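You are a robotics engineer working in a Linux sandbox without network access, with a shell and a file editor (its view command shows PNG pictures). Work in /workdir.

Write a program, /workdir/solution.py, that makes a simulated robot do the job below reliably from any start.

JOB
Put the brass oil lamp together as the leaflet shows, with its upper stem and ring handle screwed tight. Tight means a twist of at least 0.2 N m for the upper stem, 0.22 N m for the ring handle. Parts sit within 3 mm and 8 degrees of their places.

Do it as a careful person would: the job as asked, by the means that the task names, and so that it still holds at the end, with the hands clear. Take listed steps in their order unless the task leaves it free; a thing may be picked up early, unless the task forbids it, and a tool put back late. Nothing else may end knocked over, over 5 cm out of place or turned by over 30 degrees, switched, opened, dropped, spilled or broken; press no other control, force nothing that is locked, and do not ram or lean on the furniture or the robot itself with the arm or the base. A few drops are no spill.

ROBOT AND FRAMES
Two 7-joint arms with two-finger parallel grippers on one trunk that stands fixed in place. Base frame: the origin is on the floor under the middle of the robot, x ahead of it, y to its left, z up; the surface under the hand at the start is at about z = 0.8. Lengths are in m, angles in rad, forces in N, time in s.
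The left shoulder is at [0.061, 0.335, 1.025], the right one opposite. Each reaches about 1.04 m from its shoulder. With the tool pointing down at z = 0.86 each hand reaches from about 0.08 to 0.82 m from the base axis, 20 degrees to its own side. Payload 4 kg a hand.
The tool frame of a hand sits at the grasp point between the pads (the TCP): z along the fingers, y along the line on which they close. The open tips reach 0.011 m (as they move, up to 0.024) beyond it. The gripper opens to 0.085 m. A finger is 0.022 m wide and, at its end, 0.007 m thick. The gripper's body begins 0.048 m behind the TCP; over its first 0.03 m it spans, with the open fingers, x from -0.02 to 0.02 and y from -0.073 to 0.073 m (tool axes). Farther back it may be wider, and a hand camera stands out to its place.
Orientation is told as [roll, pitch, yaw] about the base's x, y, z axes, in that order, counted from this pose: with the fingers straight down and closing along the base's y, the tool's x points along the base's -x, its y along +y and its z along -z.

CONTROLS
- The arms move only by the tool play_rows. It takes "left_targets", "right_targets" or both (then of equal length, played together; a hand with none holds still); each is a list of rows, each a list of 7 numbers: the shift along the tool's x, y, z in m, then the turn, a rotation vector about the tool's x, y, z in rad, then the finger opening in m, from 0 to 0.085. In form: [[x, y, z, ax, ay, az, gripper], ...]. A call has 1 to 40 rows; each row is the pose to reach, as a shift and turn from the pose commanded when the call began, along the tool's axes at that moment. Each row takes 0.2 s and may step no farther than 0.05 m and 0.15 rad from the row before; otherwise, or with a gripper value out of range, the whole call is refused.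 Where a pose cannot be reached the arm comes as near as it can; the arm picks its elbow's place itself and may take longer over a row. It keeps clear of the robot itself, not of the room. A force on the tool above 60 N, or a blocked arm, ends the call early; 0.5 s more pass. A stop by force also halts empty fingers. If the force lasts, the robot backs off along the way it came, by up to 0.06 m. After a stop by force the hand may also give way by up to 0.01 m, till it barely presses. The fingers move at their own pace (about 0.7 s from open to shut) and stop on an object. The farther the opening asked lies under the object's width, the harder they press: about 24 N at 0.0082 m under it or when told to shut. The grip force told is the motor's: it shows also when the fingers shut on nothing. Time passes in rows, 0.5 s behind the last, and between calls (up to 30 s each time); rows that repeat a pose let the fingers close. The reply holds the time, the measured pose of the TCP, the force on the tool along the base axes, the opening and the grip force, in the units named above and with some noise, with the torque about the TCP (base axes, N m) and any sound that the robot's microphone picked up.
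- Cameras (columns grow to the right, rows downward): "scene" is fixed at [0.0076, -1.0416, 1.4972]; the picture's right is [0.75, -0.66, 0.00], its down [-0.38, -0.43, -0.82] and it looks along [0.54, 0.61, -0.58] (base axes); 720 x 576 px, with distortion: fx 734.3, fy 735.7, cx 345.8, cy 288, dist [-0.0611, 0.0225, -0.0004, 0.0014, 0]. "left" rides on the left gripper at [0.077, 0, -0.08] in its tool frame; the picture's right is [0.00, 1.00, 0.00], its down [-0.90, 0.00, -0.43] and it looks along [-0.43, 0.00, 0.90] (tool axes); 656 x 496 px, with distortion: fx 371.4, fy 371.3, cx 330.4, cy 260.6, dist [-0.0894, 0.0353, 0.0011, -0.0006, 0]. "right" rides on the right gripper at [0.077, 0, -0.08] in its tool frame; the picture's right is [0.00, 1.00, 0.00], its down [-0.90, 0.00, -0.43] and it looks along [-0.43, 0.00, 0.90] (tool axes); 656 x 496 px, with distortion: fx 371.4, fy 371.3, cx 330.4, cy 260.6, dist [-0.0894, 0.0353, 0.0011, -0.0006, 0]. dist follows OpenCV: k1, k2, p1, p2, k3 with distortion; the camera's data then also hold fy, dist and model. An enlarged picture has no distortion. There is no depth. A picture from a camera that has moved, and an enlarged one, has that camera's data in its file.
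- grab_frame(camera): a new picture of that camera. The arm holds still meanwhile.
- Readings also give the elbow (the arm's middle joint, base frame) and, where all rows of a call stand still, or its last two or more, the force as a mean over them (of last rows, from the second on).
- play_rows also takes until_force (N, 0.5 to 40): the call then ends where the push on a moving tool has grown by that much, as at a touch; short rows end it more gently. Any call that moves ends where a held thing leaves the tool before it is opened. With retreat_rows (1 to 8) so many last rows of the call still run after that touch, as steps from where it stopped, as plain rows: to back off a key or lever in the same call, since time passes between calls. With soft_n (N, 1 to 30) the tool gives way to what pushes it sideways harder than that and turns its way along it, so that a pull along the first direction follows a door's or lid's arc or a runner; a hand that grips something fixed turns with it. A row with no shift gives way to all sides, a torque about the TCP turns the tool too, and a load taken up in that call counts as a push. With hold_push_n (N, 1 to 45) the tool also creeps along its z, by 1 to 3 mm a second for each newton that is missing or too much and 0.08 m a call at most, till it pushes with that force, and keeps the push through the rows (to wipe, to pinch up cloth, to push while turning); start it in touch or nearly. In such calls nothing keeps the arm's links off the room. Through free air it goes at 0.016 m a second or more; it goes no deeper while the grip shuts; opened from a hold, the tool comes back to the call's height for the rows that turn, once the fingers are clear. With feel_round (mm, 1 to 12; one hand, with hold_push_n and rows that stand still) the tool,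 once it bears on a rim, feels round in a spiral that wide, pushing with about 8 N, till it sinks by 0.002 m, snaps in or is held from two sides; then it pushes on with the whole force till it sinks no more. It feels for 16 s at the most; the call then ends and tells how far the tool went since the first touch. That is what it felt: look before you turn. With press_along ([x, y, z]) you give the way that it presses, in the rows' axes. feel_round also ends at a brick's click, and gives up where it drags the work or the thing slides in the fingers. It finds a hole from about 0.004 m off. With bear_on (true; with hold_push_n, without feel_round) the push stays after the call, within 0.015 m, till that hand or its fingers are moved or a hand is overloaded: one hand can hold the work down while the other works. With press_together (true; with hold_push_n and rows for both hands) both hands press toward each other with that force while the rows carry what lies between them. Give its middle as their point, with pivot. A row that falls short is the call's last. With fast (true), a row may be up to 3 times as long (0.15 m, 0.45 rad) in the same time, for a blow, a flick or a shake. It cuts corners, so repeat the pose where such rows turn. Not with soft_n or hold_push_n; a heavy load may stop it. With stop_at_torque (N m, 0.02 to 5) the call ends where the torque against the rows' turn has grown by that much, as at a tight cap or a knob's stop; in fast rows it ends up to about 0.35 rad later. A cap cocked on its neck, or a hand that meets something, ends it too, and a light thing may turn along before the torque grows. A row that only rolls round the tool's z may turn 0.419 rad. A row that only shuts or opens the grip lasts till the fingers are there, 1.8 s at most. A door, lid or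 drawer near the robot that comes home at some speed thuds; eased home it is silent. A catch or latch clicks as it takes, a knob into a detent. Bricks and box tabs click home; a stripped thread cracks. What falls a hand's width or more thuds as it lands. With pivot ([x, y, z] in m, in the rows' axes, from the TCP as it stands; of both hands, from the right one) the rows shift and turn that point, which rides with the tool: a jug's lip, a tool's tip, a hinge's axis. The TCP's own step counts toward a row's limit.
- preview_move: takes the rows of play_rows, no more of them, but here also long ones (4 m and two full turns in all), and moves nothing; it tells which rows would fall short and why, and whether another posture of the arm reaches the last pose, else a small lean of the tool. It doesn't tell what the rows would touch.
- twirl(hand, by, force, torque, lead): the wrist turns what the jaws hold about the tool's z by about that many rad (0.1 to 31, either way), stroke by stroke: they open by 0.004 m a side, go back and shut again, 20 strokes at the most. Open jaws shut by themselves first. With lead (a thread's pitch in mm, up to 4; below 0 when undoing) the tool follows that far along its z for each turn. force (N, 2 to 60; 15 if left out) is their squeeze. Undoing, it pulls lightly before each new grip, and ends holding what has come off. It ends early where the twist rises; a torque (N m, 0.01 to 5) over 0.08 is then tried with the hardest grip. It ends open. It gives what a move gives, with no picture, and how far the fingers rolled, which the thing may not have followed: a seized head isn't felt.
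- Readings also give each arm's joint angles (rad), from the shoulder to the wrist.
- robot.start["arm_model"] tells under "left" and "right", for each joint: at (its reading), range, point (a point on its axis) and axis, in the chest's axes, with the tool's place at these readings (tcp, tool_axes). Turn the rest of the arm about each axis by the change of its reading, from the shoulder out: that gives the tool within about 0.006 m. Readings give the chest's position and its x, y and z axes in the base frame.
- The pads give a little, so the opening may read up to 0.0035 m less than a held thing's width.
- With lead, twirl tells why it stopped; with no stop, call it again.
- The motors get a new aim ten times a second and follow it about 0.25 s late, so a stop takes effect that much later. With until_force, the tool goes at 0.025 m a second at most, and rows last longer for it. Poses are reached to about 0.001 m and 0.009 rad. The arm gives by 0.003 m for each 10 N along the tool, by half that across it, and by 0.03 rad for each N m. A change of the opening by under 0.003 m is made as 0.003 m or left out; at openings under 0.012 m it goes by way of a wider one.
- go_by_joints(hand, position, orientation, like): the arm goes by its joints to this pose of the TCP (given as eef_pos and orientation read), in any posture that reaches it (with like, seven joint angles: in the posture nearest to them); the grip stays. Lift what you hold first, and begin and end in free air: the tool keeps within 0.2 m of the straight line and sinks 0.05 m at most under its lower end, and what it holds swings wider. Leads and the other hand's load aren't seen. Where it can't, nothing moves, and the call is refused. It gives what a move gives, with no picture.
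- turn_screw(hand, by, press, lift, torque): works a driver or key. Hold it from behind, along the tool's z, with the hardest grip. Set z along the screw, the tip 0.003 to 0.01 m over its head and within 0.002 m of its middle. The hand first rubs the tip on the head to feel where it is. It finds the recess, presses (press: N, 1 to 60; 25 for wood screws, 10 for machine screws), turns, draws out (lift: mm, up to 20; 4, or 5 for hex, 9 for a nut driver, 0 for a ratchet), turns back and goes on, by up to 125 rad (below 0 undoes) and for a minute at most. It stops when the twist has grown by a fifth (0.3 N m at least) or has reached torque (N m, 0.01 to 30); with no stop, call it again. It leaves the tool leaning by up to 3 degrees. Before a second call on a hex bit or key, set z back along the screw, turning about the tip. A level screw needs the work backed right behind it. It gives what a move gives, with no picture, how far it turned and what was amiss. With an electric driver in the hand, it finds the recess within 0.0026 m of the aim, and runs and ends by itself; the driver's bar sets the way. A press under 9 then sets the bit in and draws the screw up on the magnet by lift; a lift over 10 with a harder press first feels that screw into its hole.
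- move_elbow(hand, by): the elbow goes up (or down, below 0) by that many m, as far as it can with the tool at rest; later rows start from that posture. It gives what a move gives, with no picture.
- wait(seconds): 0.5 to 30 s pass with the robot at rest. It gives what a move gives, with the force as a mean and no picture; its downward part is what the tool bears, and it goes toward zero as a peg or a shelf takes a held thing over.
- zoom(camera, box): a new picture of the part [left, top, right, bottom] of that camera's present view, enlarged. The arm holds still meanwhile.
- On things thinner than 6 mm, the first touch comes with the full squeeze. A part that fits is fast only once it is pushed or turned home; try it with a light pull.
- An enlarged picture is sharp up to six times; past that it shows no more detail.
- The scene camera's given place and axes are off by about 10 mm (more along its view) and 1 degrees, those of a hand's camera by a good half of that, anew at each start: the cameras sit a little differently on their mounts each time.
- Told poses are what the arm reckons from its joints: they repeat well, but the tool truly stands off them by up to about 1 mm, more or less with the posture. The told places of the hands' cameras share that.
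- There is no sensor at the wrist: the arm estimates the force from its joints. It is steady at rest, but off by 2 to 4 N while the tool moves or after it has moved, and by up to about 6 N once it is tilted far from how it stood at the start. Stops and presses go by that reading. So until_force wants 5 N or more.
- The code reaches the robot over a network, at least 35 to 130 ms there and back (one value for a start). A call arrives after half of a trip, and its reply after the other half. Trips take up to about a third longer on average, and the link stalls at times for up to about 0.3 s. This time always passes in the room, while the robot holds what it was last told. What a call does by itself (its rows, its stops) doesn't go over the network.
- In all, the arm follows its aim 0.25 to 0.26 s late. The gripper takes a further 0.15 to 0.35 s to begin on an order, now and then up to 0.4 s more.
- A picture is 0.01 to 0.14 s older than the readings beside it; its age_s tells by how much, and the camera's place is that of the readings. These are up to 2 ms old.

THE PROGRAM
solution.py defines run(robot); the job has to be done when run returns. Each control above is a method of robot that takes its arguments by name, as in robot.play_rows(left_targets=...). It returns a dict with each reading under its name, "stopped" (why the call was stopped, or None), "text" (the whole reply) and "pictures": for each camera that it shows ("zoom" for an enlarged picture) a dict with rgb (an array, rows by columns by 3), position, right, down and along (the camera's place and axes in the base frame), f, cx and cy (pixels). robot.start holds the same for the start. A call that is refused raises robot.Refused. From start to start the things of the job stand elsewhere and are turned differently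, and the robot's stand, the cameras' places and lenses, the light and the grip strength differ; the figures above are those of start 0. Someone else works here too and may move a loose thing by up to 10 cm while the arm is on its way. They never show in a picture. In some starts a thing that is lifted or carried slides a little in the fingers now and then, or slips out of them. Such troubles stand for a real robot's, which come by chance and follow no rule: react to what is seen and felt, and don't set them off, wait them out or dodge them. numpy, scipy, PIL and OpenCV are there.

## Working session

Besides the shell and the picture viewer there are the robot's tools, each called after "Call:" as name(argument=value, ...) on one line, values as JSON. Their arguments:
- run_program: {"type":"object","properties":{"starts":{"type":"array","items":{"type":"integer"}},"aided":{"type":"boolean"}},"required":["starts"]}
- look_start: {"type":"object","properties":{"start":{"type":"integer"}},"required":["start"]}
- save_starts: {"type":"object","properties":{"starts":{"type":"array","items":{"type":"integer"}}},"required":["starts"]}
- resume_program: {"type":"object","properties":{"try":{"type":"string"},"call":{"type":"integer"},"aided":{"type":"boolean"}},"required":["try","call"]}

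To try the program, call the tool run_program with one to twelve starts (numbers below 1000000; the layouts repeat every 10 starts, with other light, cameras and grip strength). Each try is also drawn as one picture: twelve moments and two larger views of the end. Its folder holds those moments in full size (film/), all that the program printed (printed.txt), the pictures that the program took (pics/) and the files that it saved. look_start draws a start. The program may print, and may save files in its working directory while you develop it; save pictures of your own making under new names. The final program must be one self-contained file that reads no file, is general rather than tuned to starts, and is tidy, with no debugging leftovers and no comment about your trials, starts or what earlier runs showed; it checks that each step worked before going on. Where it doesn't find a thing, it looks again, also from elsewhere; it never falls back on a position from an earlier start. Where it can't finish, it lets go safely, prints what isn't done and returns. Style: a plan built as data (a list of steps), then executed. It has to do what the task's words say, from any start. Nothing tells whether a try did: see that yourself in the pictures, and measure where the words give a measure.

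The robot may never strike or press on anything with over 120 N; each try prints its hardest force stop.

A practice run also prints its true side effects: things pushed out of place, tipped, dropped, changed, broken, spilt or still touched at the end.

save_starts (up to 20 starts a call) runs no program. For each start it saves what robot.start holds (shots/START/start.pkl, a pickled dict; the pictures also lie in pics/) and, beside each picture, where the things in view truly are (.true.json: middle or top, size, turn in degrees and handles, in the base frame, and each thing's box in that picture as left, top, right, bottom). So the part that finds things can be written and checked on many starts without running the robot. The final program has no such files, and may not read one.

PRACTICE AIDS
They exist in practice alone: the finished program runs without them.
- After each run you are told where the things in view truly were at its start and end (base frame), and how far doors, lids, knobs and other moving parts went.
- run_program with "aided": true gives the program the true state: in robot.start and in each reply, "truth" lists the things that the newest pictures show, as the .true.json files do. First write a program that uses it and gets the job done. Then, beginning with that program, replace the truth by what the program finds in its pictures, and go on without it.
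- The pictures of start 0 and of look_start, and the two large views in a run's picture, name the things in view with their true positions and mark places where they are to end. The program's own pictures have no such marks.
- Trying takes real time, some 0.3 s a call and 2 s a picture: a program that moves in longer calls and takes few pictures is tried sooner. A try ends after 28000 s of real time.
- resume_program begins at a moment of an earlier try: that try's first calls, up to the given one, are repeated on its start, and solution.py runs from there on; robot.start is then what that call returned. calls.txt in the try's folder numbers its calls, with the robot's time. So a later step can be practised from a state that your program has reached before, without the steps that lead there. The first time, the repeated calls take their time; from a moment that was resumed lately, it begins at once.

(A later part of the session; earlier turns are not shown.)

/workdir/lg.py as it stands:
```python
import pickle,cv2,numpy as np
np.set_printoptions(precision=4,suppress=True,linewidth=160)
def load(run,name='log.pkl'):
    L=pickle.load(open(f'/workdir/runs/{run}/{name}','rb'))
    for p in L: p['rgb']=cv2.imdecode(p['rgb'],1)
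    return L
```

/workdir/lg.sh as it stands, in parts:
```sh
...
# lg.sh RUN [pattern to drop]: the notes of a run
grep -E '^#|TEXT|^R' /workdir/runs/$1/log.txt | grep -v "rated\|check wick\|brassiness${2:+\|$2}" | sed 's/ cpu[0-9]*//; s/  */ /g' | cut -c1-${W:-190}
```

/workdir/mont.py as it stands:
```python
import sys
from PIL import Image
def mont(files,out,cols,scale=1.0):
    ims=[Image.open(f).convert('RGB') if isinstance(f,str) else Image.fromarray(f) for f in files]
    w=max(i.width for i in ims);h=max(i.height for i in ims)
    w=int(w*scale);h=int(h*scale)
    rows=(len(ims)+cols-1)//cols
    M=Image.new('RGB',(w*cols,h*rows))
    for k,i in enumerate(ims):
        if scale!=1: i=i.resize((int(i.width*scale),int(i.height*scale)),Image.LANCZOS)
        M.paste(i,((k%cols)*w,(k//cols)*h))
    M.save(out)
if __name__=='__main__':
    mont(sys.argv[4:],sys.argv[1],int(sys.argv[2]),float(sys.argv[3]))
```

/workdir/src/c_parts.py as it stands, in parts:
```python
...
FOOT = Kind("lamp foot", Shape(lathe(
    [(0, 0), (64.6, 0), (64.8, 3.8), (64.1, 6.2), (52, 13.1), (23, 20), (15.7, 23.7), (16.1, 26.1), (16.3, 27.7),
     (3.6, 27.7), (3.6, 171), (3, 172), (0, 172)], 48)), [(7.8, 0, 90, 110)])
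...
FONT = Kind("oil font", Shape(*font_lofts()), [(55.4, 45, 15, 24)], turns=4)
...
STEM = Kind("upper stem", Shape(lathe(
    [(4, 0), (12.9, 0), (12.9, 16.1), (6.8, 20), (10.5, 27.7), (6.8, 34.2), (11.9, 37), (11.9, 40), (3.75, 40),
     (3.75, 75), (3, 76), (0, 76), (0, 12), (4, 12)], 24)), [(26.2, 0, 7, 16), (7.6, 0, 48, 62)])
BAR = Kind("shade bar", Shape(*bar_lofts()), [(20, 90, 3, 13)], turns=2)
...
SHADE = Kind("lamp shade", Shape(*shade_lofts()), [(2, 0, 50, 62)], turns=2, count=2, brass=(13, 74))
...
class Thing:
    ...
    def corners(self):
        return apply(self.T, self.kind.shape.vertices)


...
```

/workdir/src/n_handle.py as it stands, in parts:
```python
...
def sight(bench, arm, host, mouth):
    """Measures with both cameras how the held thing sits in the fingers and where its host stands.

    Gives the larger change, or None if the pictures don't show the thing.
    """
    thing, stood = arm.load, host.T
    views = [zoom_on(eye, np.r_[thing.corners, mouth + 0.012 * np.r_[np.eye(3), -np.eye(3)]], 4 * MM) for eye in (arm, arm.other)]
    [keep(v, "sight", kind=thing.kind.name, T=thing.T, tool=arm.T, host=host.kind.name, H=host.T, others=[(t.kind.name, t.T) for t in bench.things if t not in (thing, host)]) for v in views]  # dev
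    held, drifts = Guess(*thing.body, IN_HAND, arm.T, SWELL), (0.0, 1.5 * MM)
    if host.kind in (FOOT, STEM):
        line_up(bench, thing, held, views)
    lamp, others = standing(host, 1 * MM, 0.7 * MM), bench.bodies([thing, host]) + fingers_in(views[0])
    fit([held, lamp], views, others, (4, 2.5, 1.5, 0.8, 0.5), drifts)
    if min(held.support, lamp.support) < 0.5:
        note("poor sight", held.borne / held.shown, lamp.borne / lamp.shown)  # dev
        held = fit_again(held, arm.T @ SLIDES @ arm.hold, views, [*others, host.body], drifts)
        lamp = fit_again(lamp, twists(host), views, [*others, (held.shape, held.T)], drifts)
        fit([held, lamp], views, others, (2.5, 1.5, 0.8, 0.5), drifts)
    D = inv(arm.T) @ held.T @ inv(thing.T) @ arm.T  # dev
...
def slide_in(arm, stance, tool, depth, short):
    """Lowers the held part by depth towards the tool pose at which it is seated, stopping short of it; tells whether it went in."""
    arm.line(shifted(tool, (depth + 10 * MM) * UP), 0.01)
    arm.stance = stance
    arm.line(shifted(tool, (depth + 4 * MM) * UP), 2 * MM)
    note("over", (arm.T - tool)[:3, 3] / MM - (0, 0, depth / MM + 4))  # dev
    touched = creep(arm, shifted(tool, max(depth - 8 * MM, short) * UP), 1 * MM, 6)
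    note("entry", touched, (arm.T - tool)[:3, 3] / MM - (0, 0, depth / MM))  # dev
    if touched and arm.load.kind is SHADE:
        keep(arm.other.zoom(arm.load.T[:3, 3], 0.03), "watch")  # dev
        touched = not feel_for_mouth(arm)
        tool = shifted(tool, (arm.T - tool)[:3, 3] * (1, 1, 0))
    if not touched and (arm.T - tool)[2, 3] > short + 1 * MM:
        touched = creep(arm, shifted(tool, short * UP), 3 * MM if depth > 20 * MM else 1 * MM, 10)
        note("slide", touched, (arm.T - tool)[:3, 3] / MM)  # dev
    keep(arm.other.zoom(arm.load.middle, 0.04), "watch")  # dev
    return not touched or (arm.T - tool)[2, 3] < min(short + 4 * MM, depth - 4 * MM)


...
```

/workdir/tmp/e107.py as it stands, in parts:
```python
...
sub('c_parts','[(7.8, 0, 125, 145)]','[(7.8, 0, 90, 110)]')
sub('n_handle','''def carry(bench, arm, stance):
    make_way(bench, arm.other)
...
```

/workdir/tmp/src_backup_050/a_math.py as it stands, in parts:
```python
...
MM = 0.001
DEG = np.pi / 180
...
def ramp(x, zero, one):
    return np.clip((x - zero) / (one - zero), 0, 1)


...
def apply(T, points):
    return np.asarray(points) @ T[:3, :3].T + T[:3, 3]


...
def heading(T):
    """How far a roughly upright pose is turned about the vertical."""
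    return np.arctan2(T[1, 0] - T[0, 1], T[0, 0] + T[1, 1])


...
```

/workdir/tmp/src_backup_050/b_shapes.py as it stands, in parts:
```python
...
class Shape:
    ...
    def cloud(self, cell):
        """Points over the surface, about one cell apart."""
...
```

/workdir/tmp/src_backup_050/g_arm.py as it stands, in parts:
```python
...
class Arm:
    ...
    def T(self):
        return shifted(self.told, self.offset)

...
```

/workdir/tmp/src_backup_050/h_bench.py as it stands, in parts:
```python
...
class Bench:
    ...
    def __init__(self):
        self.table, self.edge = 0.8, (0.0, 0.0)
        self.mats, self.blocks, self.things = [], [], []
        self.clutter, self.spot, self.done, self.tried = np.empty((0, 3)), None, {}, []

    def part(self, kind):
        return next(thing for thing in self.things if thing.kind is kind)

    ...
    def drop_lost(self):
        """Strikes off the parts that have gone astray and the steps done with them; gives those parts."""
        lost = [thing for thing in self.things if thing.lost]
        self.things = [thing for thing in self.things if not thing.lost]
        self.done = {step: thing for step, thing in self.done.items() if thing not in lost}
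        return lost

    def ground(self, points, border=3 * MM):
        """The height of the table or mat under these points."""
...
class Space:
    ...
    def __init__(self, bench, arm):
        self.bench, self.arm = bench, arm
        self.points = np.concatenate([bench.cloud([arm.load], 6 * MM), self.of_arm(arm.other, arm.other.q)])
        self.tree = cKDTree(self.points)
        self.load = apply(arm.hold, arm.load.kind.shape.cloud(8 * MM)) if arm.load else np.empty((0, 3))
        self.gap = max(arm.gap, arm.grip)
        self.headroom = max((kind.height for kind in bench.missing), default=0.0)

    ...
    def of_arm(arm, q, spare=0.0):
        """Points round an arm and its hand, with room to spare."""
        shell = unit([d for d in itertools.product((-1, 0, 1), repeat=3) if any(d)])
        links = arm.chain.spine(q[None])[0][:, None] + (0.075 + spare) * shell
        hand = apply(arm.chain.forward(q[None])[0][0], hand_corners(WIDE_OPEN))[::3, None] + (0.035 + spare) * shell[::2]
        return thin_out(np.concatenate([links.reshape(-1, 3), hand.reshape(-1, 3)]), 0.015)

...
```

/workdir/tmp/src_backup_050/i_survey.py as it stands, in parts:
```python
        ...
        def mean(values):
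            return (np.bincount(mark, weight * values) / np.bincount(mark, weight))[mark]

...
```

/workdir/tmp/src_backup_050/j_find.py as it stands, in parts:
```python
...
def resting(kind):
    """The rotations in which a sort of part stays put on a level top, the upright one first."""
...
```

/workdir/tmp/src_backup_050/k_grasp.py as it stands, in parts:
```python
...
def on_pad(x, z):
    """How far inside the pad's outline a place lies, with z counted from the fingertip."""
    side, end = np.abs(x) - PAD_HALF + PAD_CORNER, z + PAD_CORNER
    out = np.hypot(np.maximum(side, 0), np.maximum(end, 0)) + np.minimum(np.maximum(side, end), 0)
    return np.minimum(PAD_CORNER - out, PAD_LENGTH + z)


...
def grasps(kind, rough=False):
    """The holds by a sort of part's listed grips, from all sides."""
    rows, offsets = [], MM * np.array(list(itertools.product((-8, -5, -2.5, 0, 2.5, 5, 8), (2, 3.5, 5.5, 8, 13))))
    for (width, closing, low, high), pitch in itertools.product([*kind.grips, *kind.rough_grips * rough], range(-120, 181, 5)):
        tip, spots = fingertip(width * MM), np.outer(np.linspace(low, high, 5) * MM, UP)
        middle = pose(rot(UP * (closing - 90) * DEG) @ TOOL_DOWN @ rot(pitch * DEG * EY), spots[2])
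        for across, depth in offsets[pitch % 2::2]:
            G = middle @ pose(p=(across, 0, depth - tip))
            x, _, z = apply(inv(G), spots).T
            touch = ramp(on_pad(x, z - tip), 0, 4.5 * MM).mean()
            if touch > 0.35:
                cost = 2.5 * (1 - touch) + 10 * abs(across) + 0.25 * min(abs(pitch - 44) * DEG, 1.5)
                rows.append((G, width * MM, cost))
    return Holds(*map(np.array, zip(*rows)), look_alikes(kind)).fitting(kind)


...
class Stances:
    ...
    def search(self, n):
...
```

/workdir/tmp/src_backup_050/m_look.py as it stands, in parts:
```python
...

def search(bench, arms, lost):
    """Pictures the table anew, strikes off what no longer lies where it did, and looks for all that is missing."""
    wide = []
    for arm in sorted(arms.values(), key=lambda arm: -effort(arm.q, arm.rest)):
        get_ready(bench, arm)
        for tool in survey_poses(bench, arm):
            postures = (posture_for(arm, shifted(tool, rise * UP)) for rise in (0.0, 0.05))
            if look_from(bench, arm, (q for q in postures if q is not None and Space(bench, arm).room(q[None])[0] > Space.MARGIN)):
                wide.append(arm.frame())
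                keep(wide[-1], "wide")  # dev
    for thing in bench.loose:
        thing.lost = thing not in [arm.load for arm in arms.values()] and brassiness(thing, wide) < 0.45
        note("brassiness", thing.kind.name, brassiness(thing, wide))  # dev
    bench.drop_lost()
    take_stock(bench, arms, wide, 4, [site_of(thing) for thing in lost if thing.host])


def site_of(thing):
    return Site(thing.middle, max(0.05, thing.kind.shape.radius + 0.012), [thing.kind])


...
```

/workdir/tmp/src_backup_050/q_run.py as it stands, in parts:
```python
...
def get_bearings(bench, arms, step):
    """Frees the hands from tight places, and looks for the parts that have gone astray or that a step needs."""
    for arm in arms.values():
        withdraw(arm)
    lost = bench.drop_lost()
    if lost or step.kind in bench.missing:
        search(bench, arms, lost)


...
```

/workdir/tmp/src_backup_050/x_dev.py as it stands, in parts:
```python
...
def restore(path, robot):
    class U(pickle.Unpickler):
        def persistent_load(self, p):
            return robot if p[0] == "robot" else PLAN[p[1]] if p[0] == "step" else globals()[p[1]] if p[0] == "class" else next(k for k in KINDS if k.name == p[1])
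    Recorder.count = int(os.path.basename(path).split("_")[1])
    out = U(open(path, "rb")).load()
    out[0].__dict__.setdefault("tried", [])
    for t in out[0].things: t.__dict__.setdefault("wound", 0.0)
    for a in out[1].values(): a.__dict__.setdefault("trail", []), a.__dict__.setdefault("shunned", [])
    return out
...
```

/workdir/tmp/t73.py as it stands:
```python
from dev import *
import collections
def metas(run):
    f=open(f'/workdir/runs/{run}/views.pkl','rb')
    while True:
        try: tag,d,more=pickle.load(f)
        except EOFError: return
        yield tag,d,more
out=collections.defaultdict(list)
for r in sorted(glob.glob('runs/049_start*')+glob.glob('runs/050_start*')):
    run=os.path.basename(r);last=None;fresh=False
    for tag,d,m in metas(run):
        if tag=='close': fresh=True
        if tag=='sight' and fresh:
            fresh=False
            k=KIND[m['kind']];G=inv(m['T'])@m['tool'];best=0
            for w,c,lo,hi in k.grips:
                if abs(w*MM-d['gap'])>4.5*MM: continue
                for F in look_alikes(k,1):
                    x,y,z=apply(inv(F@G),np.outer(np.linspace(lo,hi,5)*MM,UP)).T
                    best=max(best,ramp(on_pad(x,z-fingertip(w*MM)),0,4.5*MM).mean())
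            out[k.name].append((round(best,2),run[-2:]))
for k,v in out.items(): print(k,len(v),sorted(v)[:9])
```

```bash
cd /workdir && sed -i 's/best=max(best,ramp(on_pad(x,z-fingertip(w\*MM)),0,4.5\*MM).mean())/best=max(best,on_pad(x,z-fingertip(w*MM)).max()\/MM)/; s/out\[k.name\].append((round(best,2),run\[-2:\]))/out[k.name].append((round(float(best),1),run[-2:]))/' tmp/t73.py && python3 -m tmp.t73
```

```text
baluster 20 [(7.0, '77'), (7.2, '70'), (7.2, '71'), (7.2, '72'), (7.2, '73'), (7.2, '75'), (7.2, '76'), (7.2, '78'), (7.2, '79')]
drip pan 20 [(5.4, '73'), (8.0, '83'), (8.0, '85'), (8.1, '88'), (8.3, '70'), (8.3, '71'), (8.3, '74'), (8.3, '75'), (8.3, '76')]
brass bead 20 [(4.5, '73'), (4.5, '75'), (4.5, '76'), (4.5, '79'), (5.7, '71'), (5.7, '74'), (5.7, '78'), (7.2, '77'), (7.5, '81')]
oil font 20 [(7.6, '70'), (7.6, '71'), (7.6, '74'), (7.6, '76'), (7.6, '78'), (8.0, '80'), (8.0, '81'), (8.0, '82'), (8.0, '83')]
wick holder 83 [(2.8, '76'), (3.6, '73'), (3.6, '73'), (4.6, '77'), (5.0, '86'), (5.1, '71'), (5.1, '72'), (5.3, '73'), (5.3, '74')]
font lid 20 [(5.4, '76'), (6.3, '86'), (6.9, '78'), (6.9, '79'), (7.0, '70'), (7.5, '81'), (7.5, '82'), (7.5, '83'), (7.5, '87')]
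upper stem 19 [(3.1, '78'), (3.7, '76'), (5.1, '79'), (5.5, '74'), (5.5, '89'), (5.8, '73'), (5.8, '85'), (5.9, '84'), (6.2, '80')]
shade bar 18 [(5.3, '79'), (5.7, '75'), (5.7, '76'), (6.1, '86'), (6.6, '71'), (6.7, '74'), (6.7, '78'), (7.1, '81'), (7.3, '85')]
fluted collar 18 [(5.8, '83'), (5.9, '73'), (6.1, '70'), (6.1, '76'), (6.1, '78'), (6.2, '75'), (6.3, '80'), (6.5, '79'), (6.6, '71')]
ring handle 18 [(2.2, '70'), (2.2, '73'), (2.2, '76'), (2.2, '79'), (3.6, '72'), (3.6, '74'), (3.6, '78'), (3.8, '80'), (3.8, '82')]
lamp shade 36 [(9.8, '71'), (9.8, '79'), (9.8, '88'), (10.2, '78'), (10.3, '78'), (10.8, '70'), (10.8, '70'), (10.8, '71'), (10.8, '72')]
```

```bash
cd /workdir && cat > tmp/e108.py <<'E'
from tmp.ed import *
# firm holds
sub('k_grasp','''            touch = ramp(on_pad(x, z - tip), 0, 4.5 * MM).mean()
            if touch > 0.35:
''','''            margins = on_pad(x, z - tip)
            touch = ramp(margins, 0, 4.5 * MM).mean()
            if touch > 0.35 and (rough or margins.max() > 3 * MM):
''')
# line up
sub('n_handle','    if host.kind in (FOOT, STEM):\n','    if host.kind is not FONT:\n')
# acceptance
sub('n_handle','''    return not touched or (arm.T - tool)[2, 3] < min(short + 4 * MM, depth - 4 * MM)
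''','''    height = (arm.T - tool)[2, 3]
    return height < short + 4 * MM and not (touched and height > depth - 4 * MM)
''')
# ghosts
sub('h_bench','''        self.mats, self.blocks, self.things = [], [], []
''','''        self.mats, self.blocks, self.things, self.unseated = [], [], [], []
''')
sub('h_bench','''        """Strikes off the parts that have gone astray and the steps done with them; gives those parts."""
''','''        """Strikes off the parts that have gone astray and the steps done with them; tells whether there were any.

        Those from the lamp may still hang near their seats, so these places are kept in mind till they are found.
        """
''')
sub('h_bench','''if thing not in lost}
        return lost
''','''if thing not in lost}
        self.unseated = [thing for thing in (*self.unseated, *lost) if thing.host and thing.kind in self.missing]
        return bool(lost)
''')
sub('h_bench','''        self.points = np.concatenate([bench.cloud([arm.load], 6 * MM), self.of_arm(arm.other, arm.other.q)])
''','''        unseated = [apply(thing.T, thing.kind.shape.cloud(6 * MM)) for thing in bench.unseated if thing.kind in bench.missing]
        self.points = np.concatenate([bench.cloud([arm.load], 6 * MM), self.of_arm(arm.other, arm.other.q), *unseated])
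''')
sub('m_look','def search(bench, arms, lost):','def search(bench, arms):')
sub('m_look','[site_of(thing) for thing in lost if thing.host])','[site_of(thing) for thing in bench.unseated])')
sub('q_run','''    lost = bench.drop_lost()
    if lost or step.kind in bench.missing:
        search(bench, arms, lost)
''','''    if bench.drop_lost() or step.kind in bench.missing:
        search(bench, arms)
''')
sub('x_dev','''    out[0].__dict__.setdefault("tried", [])
''','''    out[0].__dict__.setdefault("tried", []), out[0].__dict__.setdefault("unseated", [])
''')
E
python3 -m tmp.e108 && cat tmp/sim.py && grep -n "search(" src/*.py tmp/sim.py
```

```text
"""planner-only run of the whole plan with perfect sight"""
from dev import *
import dev
from tmp.fake import FakeRobot
class Sim(FakeRobot):
    width=0.0
    def play_rows(self,**k):
        h='left' if 'left_targets' in k else 'right'
        r=super().play_rows(**k)
        r[h+'_finger_gap']=max(r[h+'_finger_gap'],self.width if r[h+'_finger_gap']<1e-6 else 0)
        r[h+'_finger_force']=30;r[h+'_moment']=np.zeros(3);r[h+'_force']=np.zeros(3)
        return r
def fake_fit(guesses,*a,**k):
    for g in guesses: g.shown=g.borne=np.array([0.1])
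    return np.zeros((3,3))
def fake_home(self):
    self.arm.robot.width=self.thread.width*MM
    for _ in range(2): self.stroke(0.0,np.pi,0.08,0.3)
    self.thing.wound=4.0
    return True
real_pick=dev.pick
def fake_pick(bench,transfer):
    transfer.arm.robot.width=transfer.width
    return real_pick(bench,transfer)
dev.fit=fake_fit;dev.pick=fake_pick;dev.zoom_on=lambda *a,**k:None;dev.fingers_in=lambda v:[];dev.sight=lambda *a:0.0
dev.check_seats=lambda *a:None;dev.checkpoint=lambda *a:None;dev.spy=lambda a:None;dev.Winder.wind_home=fake_home
dev.find_again=lambda *a:None;dev.Arm.zoom=lambda *a:None
LOG=[]
def lognote(*w):
    if w[0] in ('plan','SETBACK','screw','spot','aside','slots','steady','glide'): LOG.append(' '.join(map(dev._fmt,w)))
dev.note=lognote
def load(L):
    b,arms=restore('tmp/benches/state_0000_%d.pkl'%L,None)
    if b.missing:
        for t in truth(L):
            if KIND[t['name']] in b.missing:
                b.add(truth_thing(t));b.clutter=b.clutter[cKDTree(apply(b.things[-1].T,b.things[-1].kind.shape.cloud(.004))).query(b.clutter)[0]>.025]
    return ready(b,arms)
def ready(b,arms):
    for k,v in Bench().__dict__.items(): b.__dict__.setdefault(k,v)
    for a in arms.values(): a.offset=np.zeros(3)
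    sim=Sim(arms)
    b.clutter=b.clutter[b.clutter[:,0]>np.polyval(b.edge,b.clutter[:,1])]
    for a in arms.values(): a.readings.update(sim.put(a,a.q))
    return b,arms
def go(b,arms):
    LOG.clear();t=time.process_time()
    try:
        with contextlib.redirect_stdout(None): dev.carry_out(b,arms)
        res='ok'
    except Trouble as e: res='FAIL %s: %s'%(dev.next_step(b),e)
    return res,time.process_time()-t
if __name__=='__main__':
    dev.checkpoint=lambda name,st: dev._P(open("tmp/benches/state_0000_%d%s.pkl"%(L,name),"wb")).dump(st)
    dev.Recorder=Sim;Sim.count=0
    for L in map(int,sys.argv[1]):
        b,arms=load(L);res,t=go(b,arms)
        plans=[l for l in LOG if l.startswith('plan')]
        print(L,res,'cpu %.0f'%t,'calls',arms['left'].robot.n,'plans',len(plans),'setbacks',sum(l.startswith('SETB') for l in LOG),flush=True)
        if sys.argv[2:]: print('\n'.join('   '+l for l in LOG if any(p in l for p in sys.argv[2].split('|'))))
src/k_grasp.py:153:            self.found[n] = self.search(n)
src/k_grasp.py:156:    def search(self, n):
src/m_look.py:43:def search(bench, arms):
src/q_run.py:13:        search(bench, arms)
```

```bash
cd /workdir && cat > tmp/t74.py <<'E'
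from dev import *
b,arms=restore('runs/050_start82/state_0920_trouble.pkl',None)
for t in b.things:
    if t.kind in (SHADE,BAR): print(t.kind.name,t.host is not None,(t.T[:3,3]/MM).round(1),t.T[:3,:3].round(3).tolist(),((t.corners[:,2].min()-b.table)/MM).round(2),((t.corners[:,2].max()-b.table)/MM).round(2))
print([R.round(3).tolist() for R in resting(SHADE)])
for f in sorted(glob.glob('runs/0[45][09]_start*/state_*_s16.pkl')):
    b,arms=restore(f,None);B=b.part(BAR).T
    print(f[5:16],(B[:2,3]/MM).round(),round(heading(B)/DEG)%180,[(t.T[:2,3]/MM).round().tolist() for t in b.things if t.kind is SHADE and not t.host])
E
python3 -m tmp.t74
```

```text
lamp shade True [ 550.9    0.4 1004.6] [[0.715, 0.699, -0.0], [-0.699, 0.715, 0.0], [0.0, 0.0, 1.0]] 204.28 276.78
shade bar True [ 592.3  -40.1 1001.4] [[-0.715, -0.699, -0.0], [0.699, -0.715, 0.0], [-0.0, -0.0, 1.0]] 201.08 217.09
lamp shade False [915.8  26.4 803.1] [[-0.008, -0.41, -0.912], [-0.007, 0.912, -0.41], [1.0, 0.003, -0.01]] 0.69 4.76
[[[1.0, -0.0, 0.0], [0.0, 1.0, -0.0], [0.0, 0.0, 1.0]], [[-0.017, -0.0, -1.0], [0.0, 1.0, -0.0], [1.0, 0.0, -0.017]]]
049_start70 [558. -89.] 134 [[699.0, -220.0]]
049_start71 [572. -34.] 151 [[748.0, -256.0]]
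049_start72 [595. -41.] 92 [[749.0, -245.0]]
049_start73 [523.  22.] 136 [[699.0, -170.0]]
049_start74 [609. -89.] 145 [[750.0, -220.0]]
049_start75 [559.  95.] 162 [[700.0, -70.0]]
049_start76 [608.  70.] 162 [[749.0, -120.0]]
049_start78 [607. 118.] 164 [[750.0, -146.0]]
049_start79 [560.  69.] 150 [[700.0, -120.0]]
050_start80 [561. -90.] 147 [[700.0, -220.0]]
050_start81 [589. -33.] 0 [[747.0, -256.0]]
050_start82 [592. -38.] 135 [[750.0, -170.0]]
050_start83 [561. -41.] 150 [[700.0, -171.0]]
050_start84 [608. -88.] 151 [[750.0, -295.0]]
050_start85 [558.  96.] 163 [[699.0, -70.0]]
050_start86 [605.  70.] 162 [[749.0, -121.0]]
050_start88 [611. 119.] 104 [[750.0, -146.0]]
050_start89 [560.  70.] 163 [[700.0, -120.0]]
```

```bash
cd /workdir && for r in runs/03[16]_start* runs/04[89]_start* runs/050_start*; do grep -H -B4 "SETBACK.*\(slipped\|has slid\)" $r/log.txt | grep -E "left the tool|SETBACK" | sed -E 's/runs\///; s/\/log.txt//; s/cpu[0-9]+//; s/\{[^}]*\}//; s/F \[.*M \[[^]]*\]//' | cut -c1-200; done
```

```text
031_start40-189 t317 play_rows l n4 [ 91.35  -0.02 -76.9    0.01  -0.09  -0.09   0.  ]  -> [502.3 162.3 987. ]  gap 0.0/27 stopped in row 4 (left hand): the held thing left the tool; the commanded pos
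031_start40:# 189  SETBACK mount the baluster the baluster slipped out of the fingers
031_start40:# 502  SETBACK mount the upper stem the upper stem has slid in the fingers
036_start57-654 t1254 play_rows r n5 [  9.31   0.07 -34.31   0.     0.     0.     0.  ]  -> [ 723.2 -123.4  876.5]  gap 0.0/34 stopped in row 5 (right hand): the held thing left the tool; the commande
036_start57:# 654  SETBACK mount the fluted collar the fluted collar slipped out of the fingers
048_start60-864 t1603 play_rows r n5 [  8.2    0.23 -33.37   0.     0.     0.     0.  ]  -> [ 568.  -331.9  871.5]  gap 0.0/17 stopped in row 4 (right hand): the held thing left the tool; the commande
048_start60:# 864  SETBACK mount the ring handle the ring handle slipped out of the fingers
048_start64:# 677  SETBACK mount the ring handle the ring handle has slid in the fingers
048_start66-401 t668 play_rows r n5 [  4.87   0.17 -34.33   0.     0.     0.     0.  ]  -> [ 789.3 -294.   879.3]  gap 0.0/22 stopped in row 5 (right hand): the held thing left the tool; the commanded
048_start66:# 401  SETBACK mount the upper stem the upper stem slipped out of the fingers
048_start66-468 t802 play_rows r n5 [  8.08   6.87 -33.21   0.     0.     0.     0.  ]  -> [ 842.5 -189.2  854.7]  gap 0.0/25 stopped in row 3 (right hand): the held thing left the tool; the commanded
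048_start66:# 468  SETBACK mount the upper stem the upper stem slipped out of the fingers
048_start69-232 t380 play_rows l n5 [ 14.45   0.06 -31.42   0.     0.     0.     0.  ]  -> [520.5 196.2 879.5]  gap 0.0/32 stopped in row 5 (left hand): the held thing left the tool; the commanded pos
048_start69:# 232  SETBACK mount the brass bead the brass bead slipped out of the fingers
048_start69-665 t1140 play_rows r n5 [-15.14  -0.21 -30.49   0.     0.     0.     0.  ]  -> [ 644.8 -261.   879.5]  gap 0.0/32 stopped in row 5 (right hand): the held thing left the tool; the commande
048_start69:# 665  SETBACK mount the ring handle the ring handle slipped out of the fingers
049_start72-237 t425 play_rows l n13 [  21.88  298.13 -156.11  -63.29   11.4    38.52    0.  ]  -> [779.1 204.9 944.4]  gap 0.0/27 stopped in row 4 (left hand): the held thing left the tool; the comma
049_start72:# 237  SETBACK mount the drip pan the drip pan slipped out of the fingers
049_start72:# 1005  SETBACK mount the lamp shade the lamp shade has slid in the fingers
049_start73-187 t293 go_by_joints r  -> [ 574.9  -10.5 1006.5]  gap 0.0/19 stopped (right hand): the held thing left the tool; the commanded pose is now the measured one
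049_start73-    TEXT stopped (right hand): the held thing left the tool; the commanded pose is now the measured one
049_start73:# 187  SETBACK stand the lamp foot the lamp foot slipped out of the fingers
049_start73:# 921  SETBACK mount the ring handle the ring handle has slid in the fingers
049_start77:# 187  SETBACK stand the lamp foot the lamp foot slipped out of the fingers
049_start77-272 t492 go_by_joints l  -> [ 590.9   24.7 1023.9]  gap 0.0/16 stopped (left hand): the held thing left the tool; the commanded pose is now the measured one
049_start77-    TEXT stopped (left hand): the held thing left the tool; the commanded pose is now the measured one
049_start77:# 272  SETBACK stand the lamp foot the lamp foot slipped out of the fingers
049_start78-395 t595 play_rows r n16 [ 216.71  177.63 -326.88  -23.65   56.39   72.31    0.  ]  -> [ 727.1  -92.3 1003.1]  gap 0.0/28 stopped in row 6 (right hand): the held thing left the tool; the c
049_start78:# 395  SETBACK mount the upper stem the upper stem slipped out of the fingers
049_start78:# 568  SETBACK mount the shade bar the shade bar has slid in the fingers
050_start80-588 t997 play_rows r n15 [ 133.77 -262.11 -312.66   -1.62    0.09   17.41    0.  ]  -> [ 649.6 -277.4  970.8]  gap 0.0/26 stopped in row 5 (right hand): the held thing left the tool; the c
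050_start80:# 588  SETBACK mount the fluted collar the fluted collar slipped out of the fingers
050_start81-255 t417 go_by_joints l  -> [691.7 114.8 927.4]  gap 31.6/2 stopped (left hand): the held thing left the tool; the commanded pose is now the measured one
050_start81-    TEXT stopped (left hand): the held thing left the tool; the commanded pose is now the measured one
050_start81:# 255  SETBACK mount the oil font the oil font slipped out of the fingers
050_start81-372 t657 play_rows l n5 [  8.74   0.13 -33.13   0.     0.     0.     0.  ]  -> [567.5 321.1 873.8]  gap 0.0/19 stopped in row 5 (left hand): the held thing left the tool; the commanded pos
050_start81:# 372  SETBACK mount the wick holder the wick holder slipped out of the fingers
050_start81-660 t1191 play_rows r n11 [ 239.99  -79.81 -169.93    3.06   -0.03   -6.18    0.  ]  -> [ 655.  -141.4  984.3]  gap 0.0/19 stopped in row 5 (right hand): the held thing left the tool; the 
050_start81:# 660  SETBACK mount the shade bar the shade bar slipped out of the fingers
050_start84-648 t1136 play_rows r n5 [ 11.89  -0.1  -32.68   0.     0.     0.     0.  ]  -> [ 657.3 -287.6  879.3]  gap 0.0/19 stopped in row 5 (right hand): the held thing left the tool; the commande
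050_start84:# 648  SETBACK mount the shade bar the shade bar slipped out of the fingers
050_start85-188 t283 play_rows l n5 [ 26.82   0.05 -22.77   0.     0.     0.     0.  ]  -> [499.4 318.7 879.4]  gap 0.0/26 stopped in row 5 (left hand): the held thing left the tool; the commanded pos
050_start85:# 188  SETBACK mount the baluster the baluster slipped out of the fingers
050_start86-397 t623 play_rows r n5 [  4.57   8.99 -33.52   0.     0.     0.     0.  ]  -> [ 791.2 -288.   881. ]  gap 0.0/18 stopped in row 5 (right hand): the held thing left the tool; the commanded
050_start86:# 397  SETBACK mount the upper stem the upper stem slipped out of the fingers
050_start86-603 t1022 play_rows r n5 [ 20.26  -0.12 -28.92   0.     0.     0.     0.  ]  -> [ 617.  -129.   876.6]  gap 0.0/19 stopped in row 5 (right hand): the held thing left the tool; the commande
050_start86:# 603  SETBACK mount the fluted collar the fluted collar slipped out of the fingers
050_start86-725 t1274 play_rows r n5 [ -6.73   0.23 -33.05   0.     0.     0.     0.  ]  -> [ 707.1 -278.4  873.3]  gap 0.0/18 stopped in row 4 (right hand): the held thing left the tool; the commande
050_start86:# 725  SETBACK mount the ring handle the ring handle slipped out of the fingers
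050_start86-789 t1412 play_rows r n5 [  3.72   1.74 -32.16   0.     0.     0.     0.  ]  -> [ 708.  -275.7  872.5]  gap 0.0/19 stopped in row 4 (right hand): the held thing left the tool; the commande
050_start86:# 789  SETBACK mount the ring handle the ring handle slipped out of the fingers
050_start86:# 1016  SETBACK mount the lamp shade the lamp shade has slid in the fingers
```

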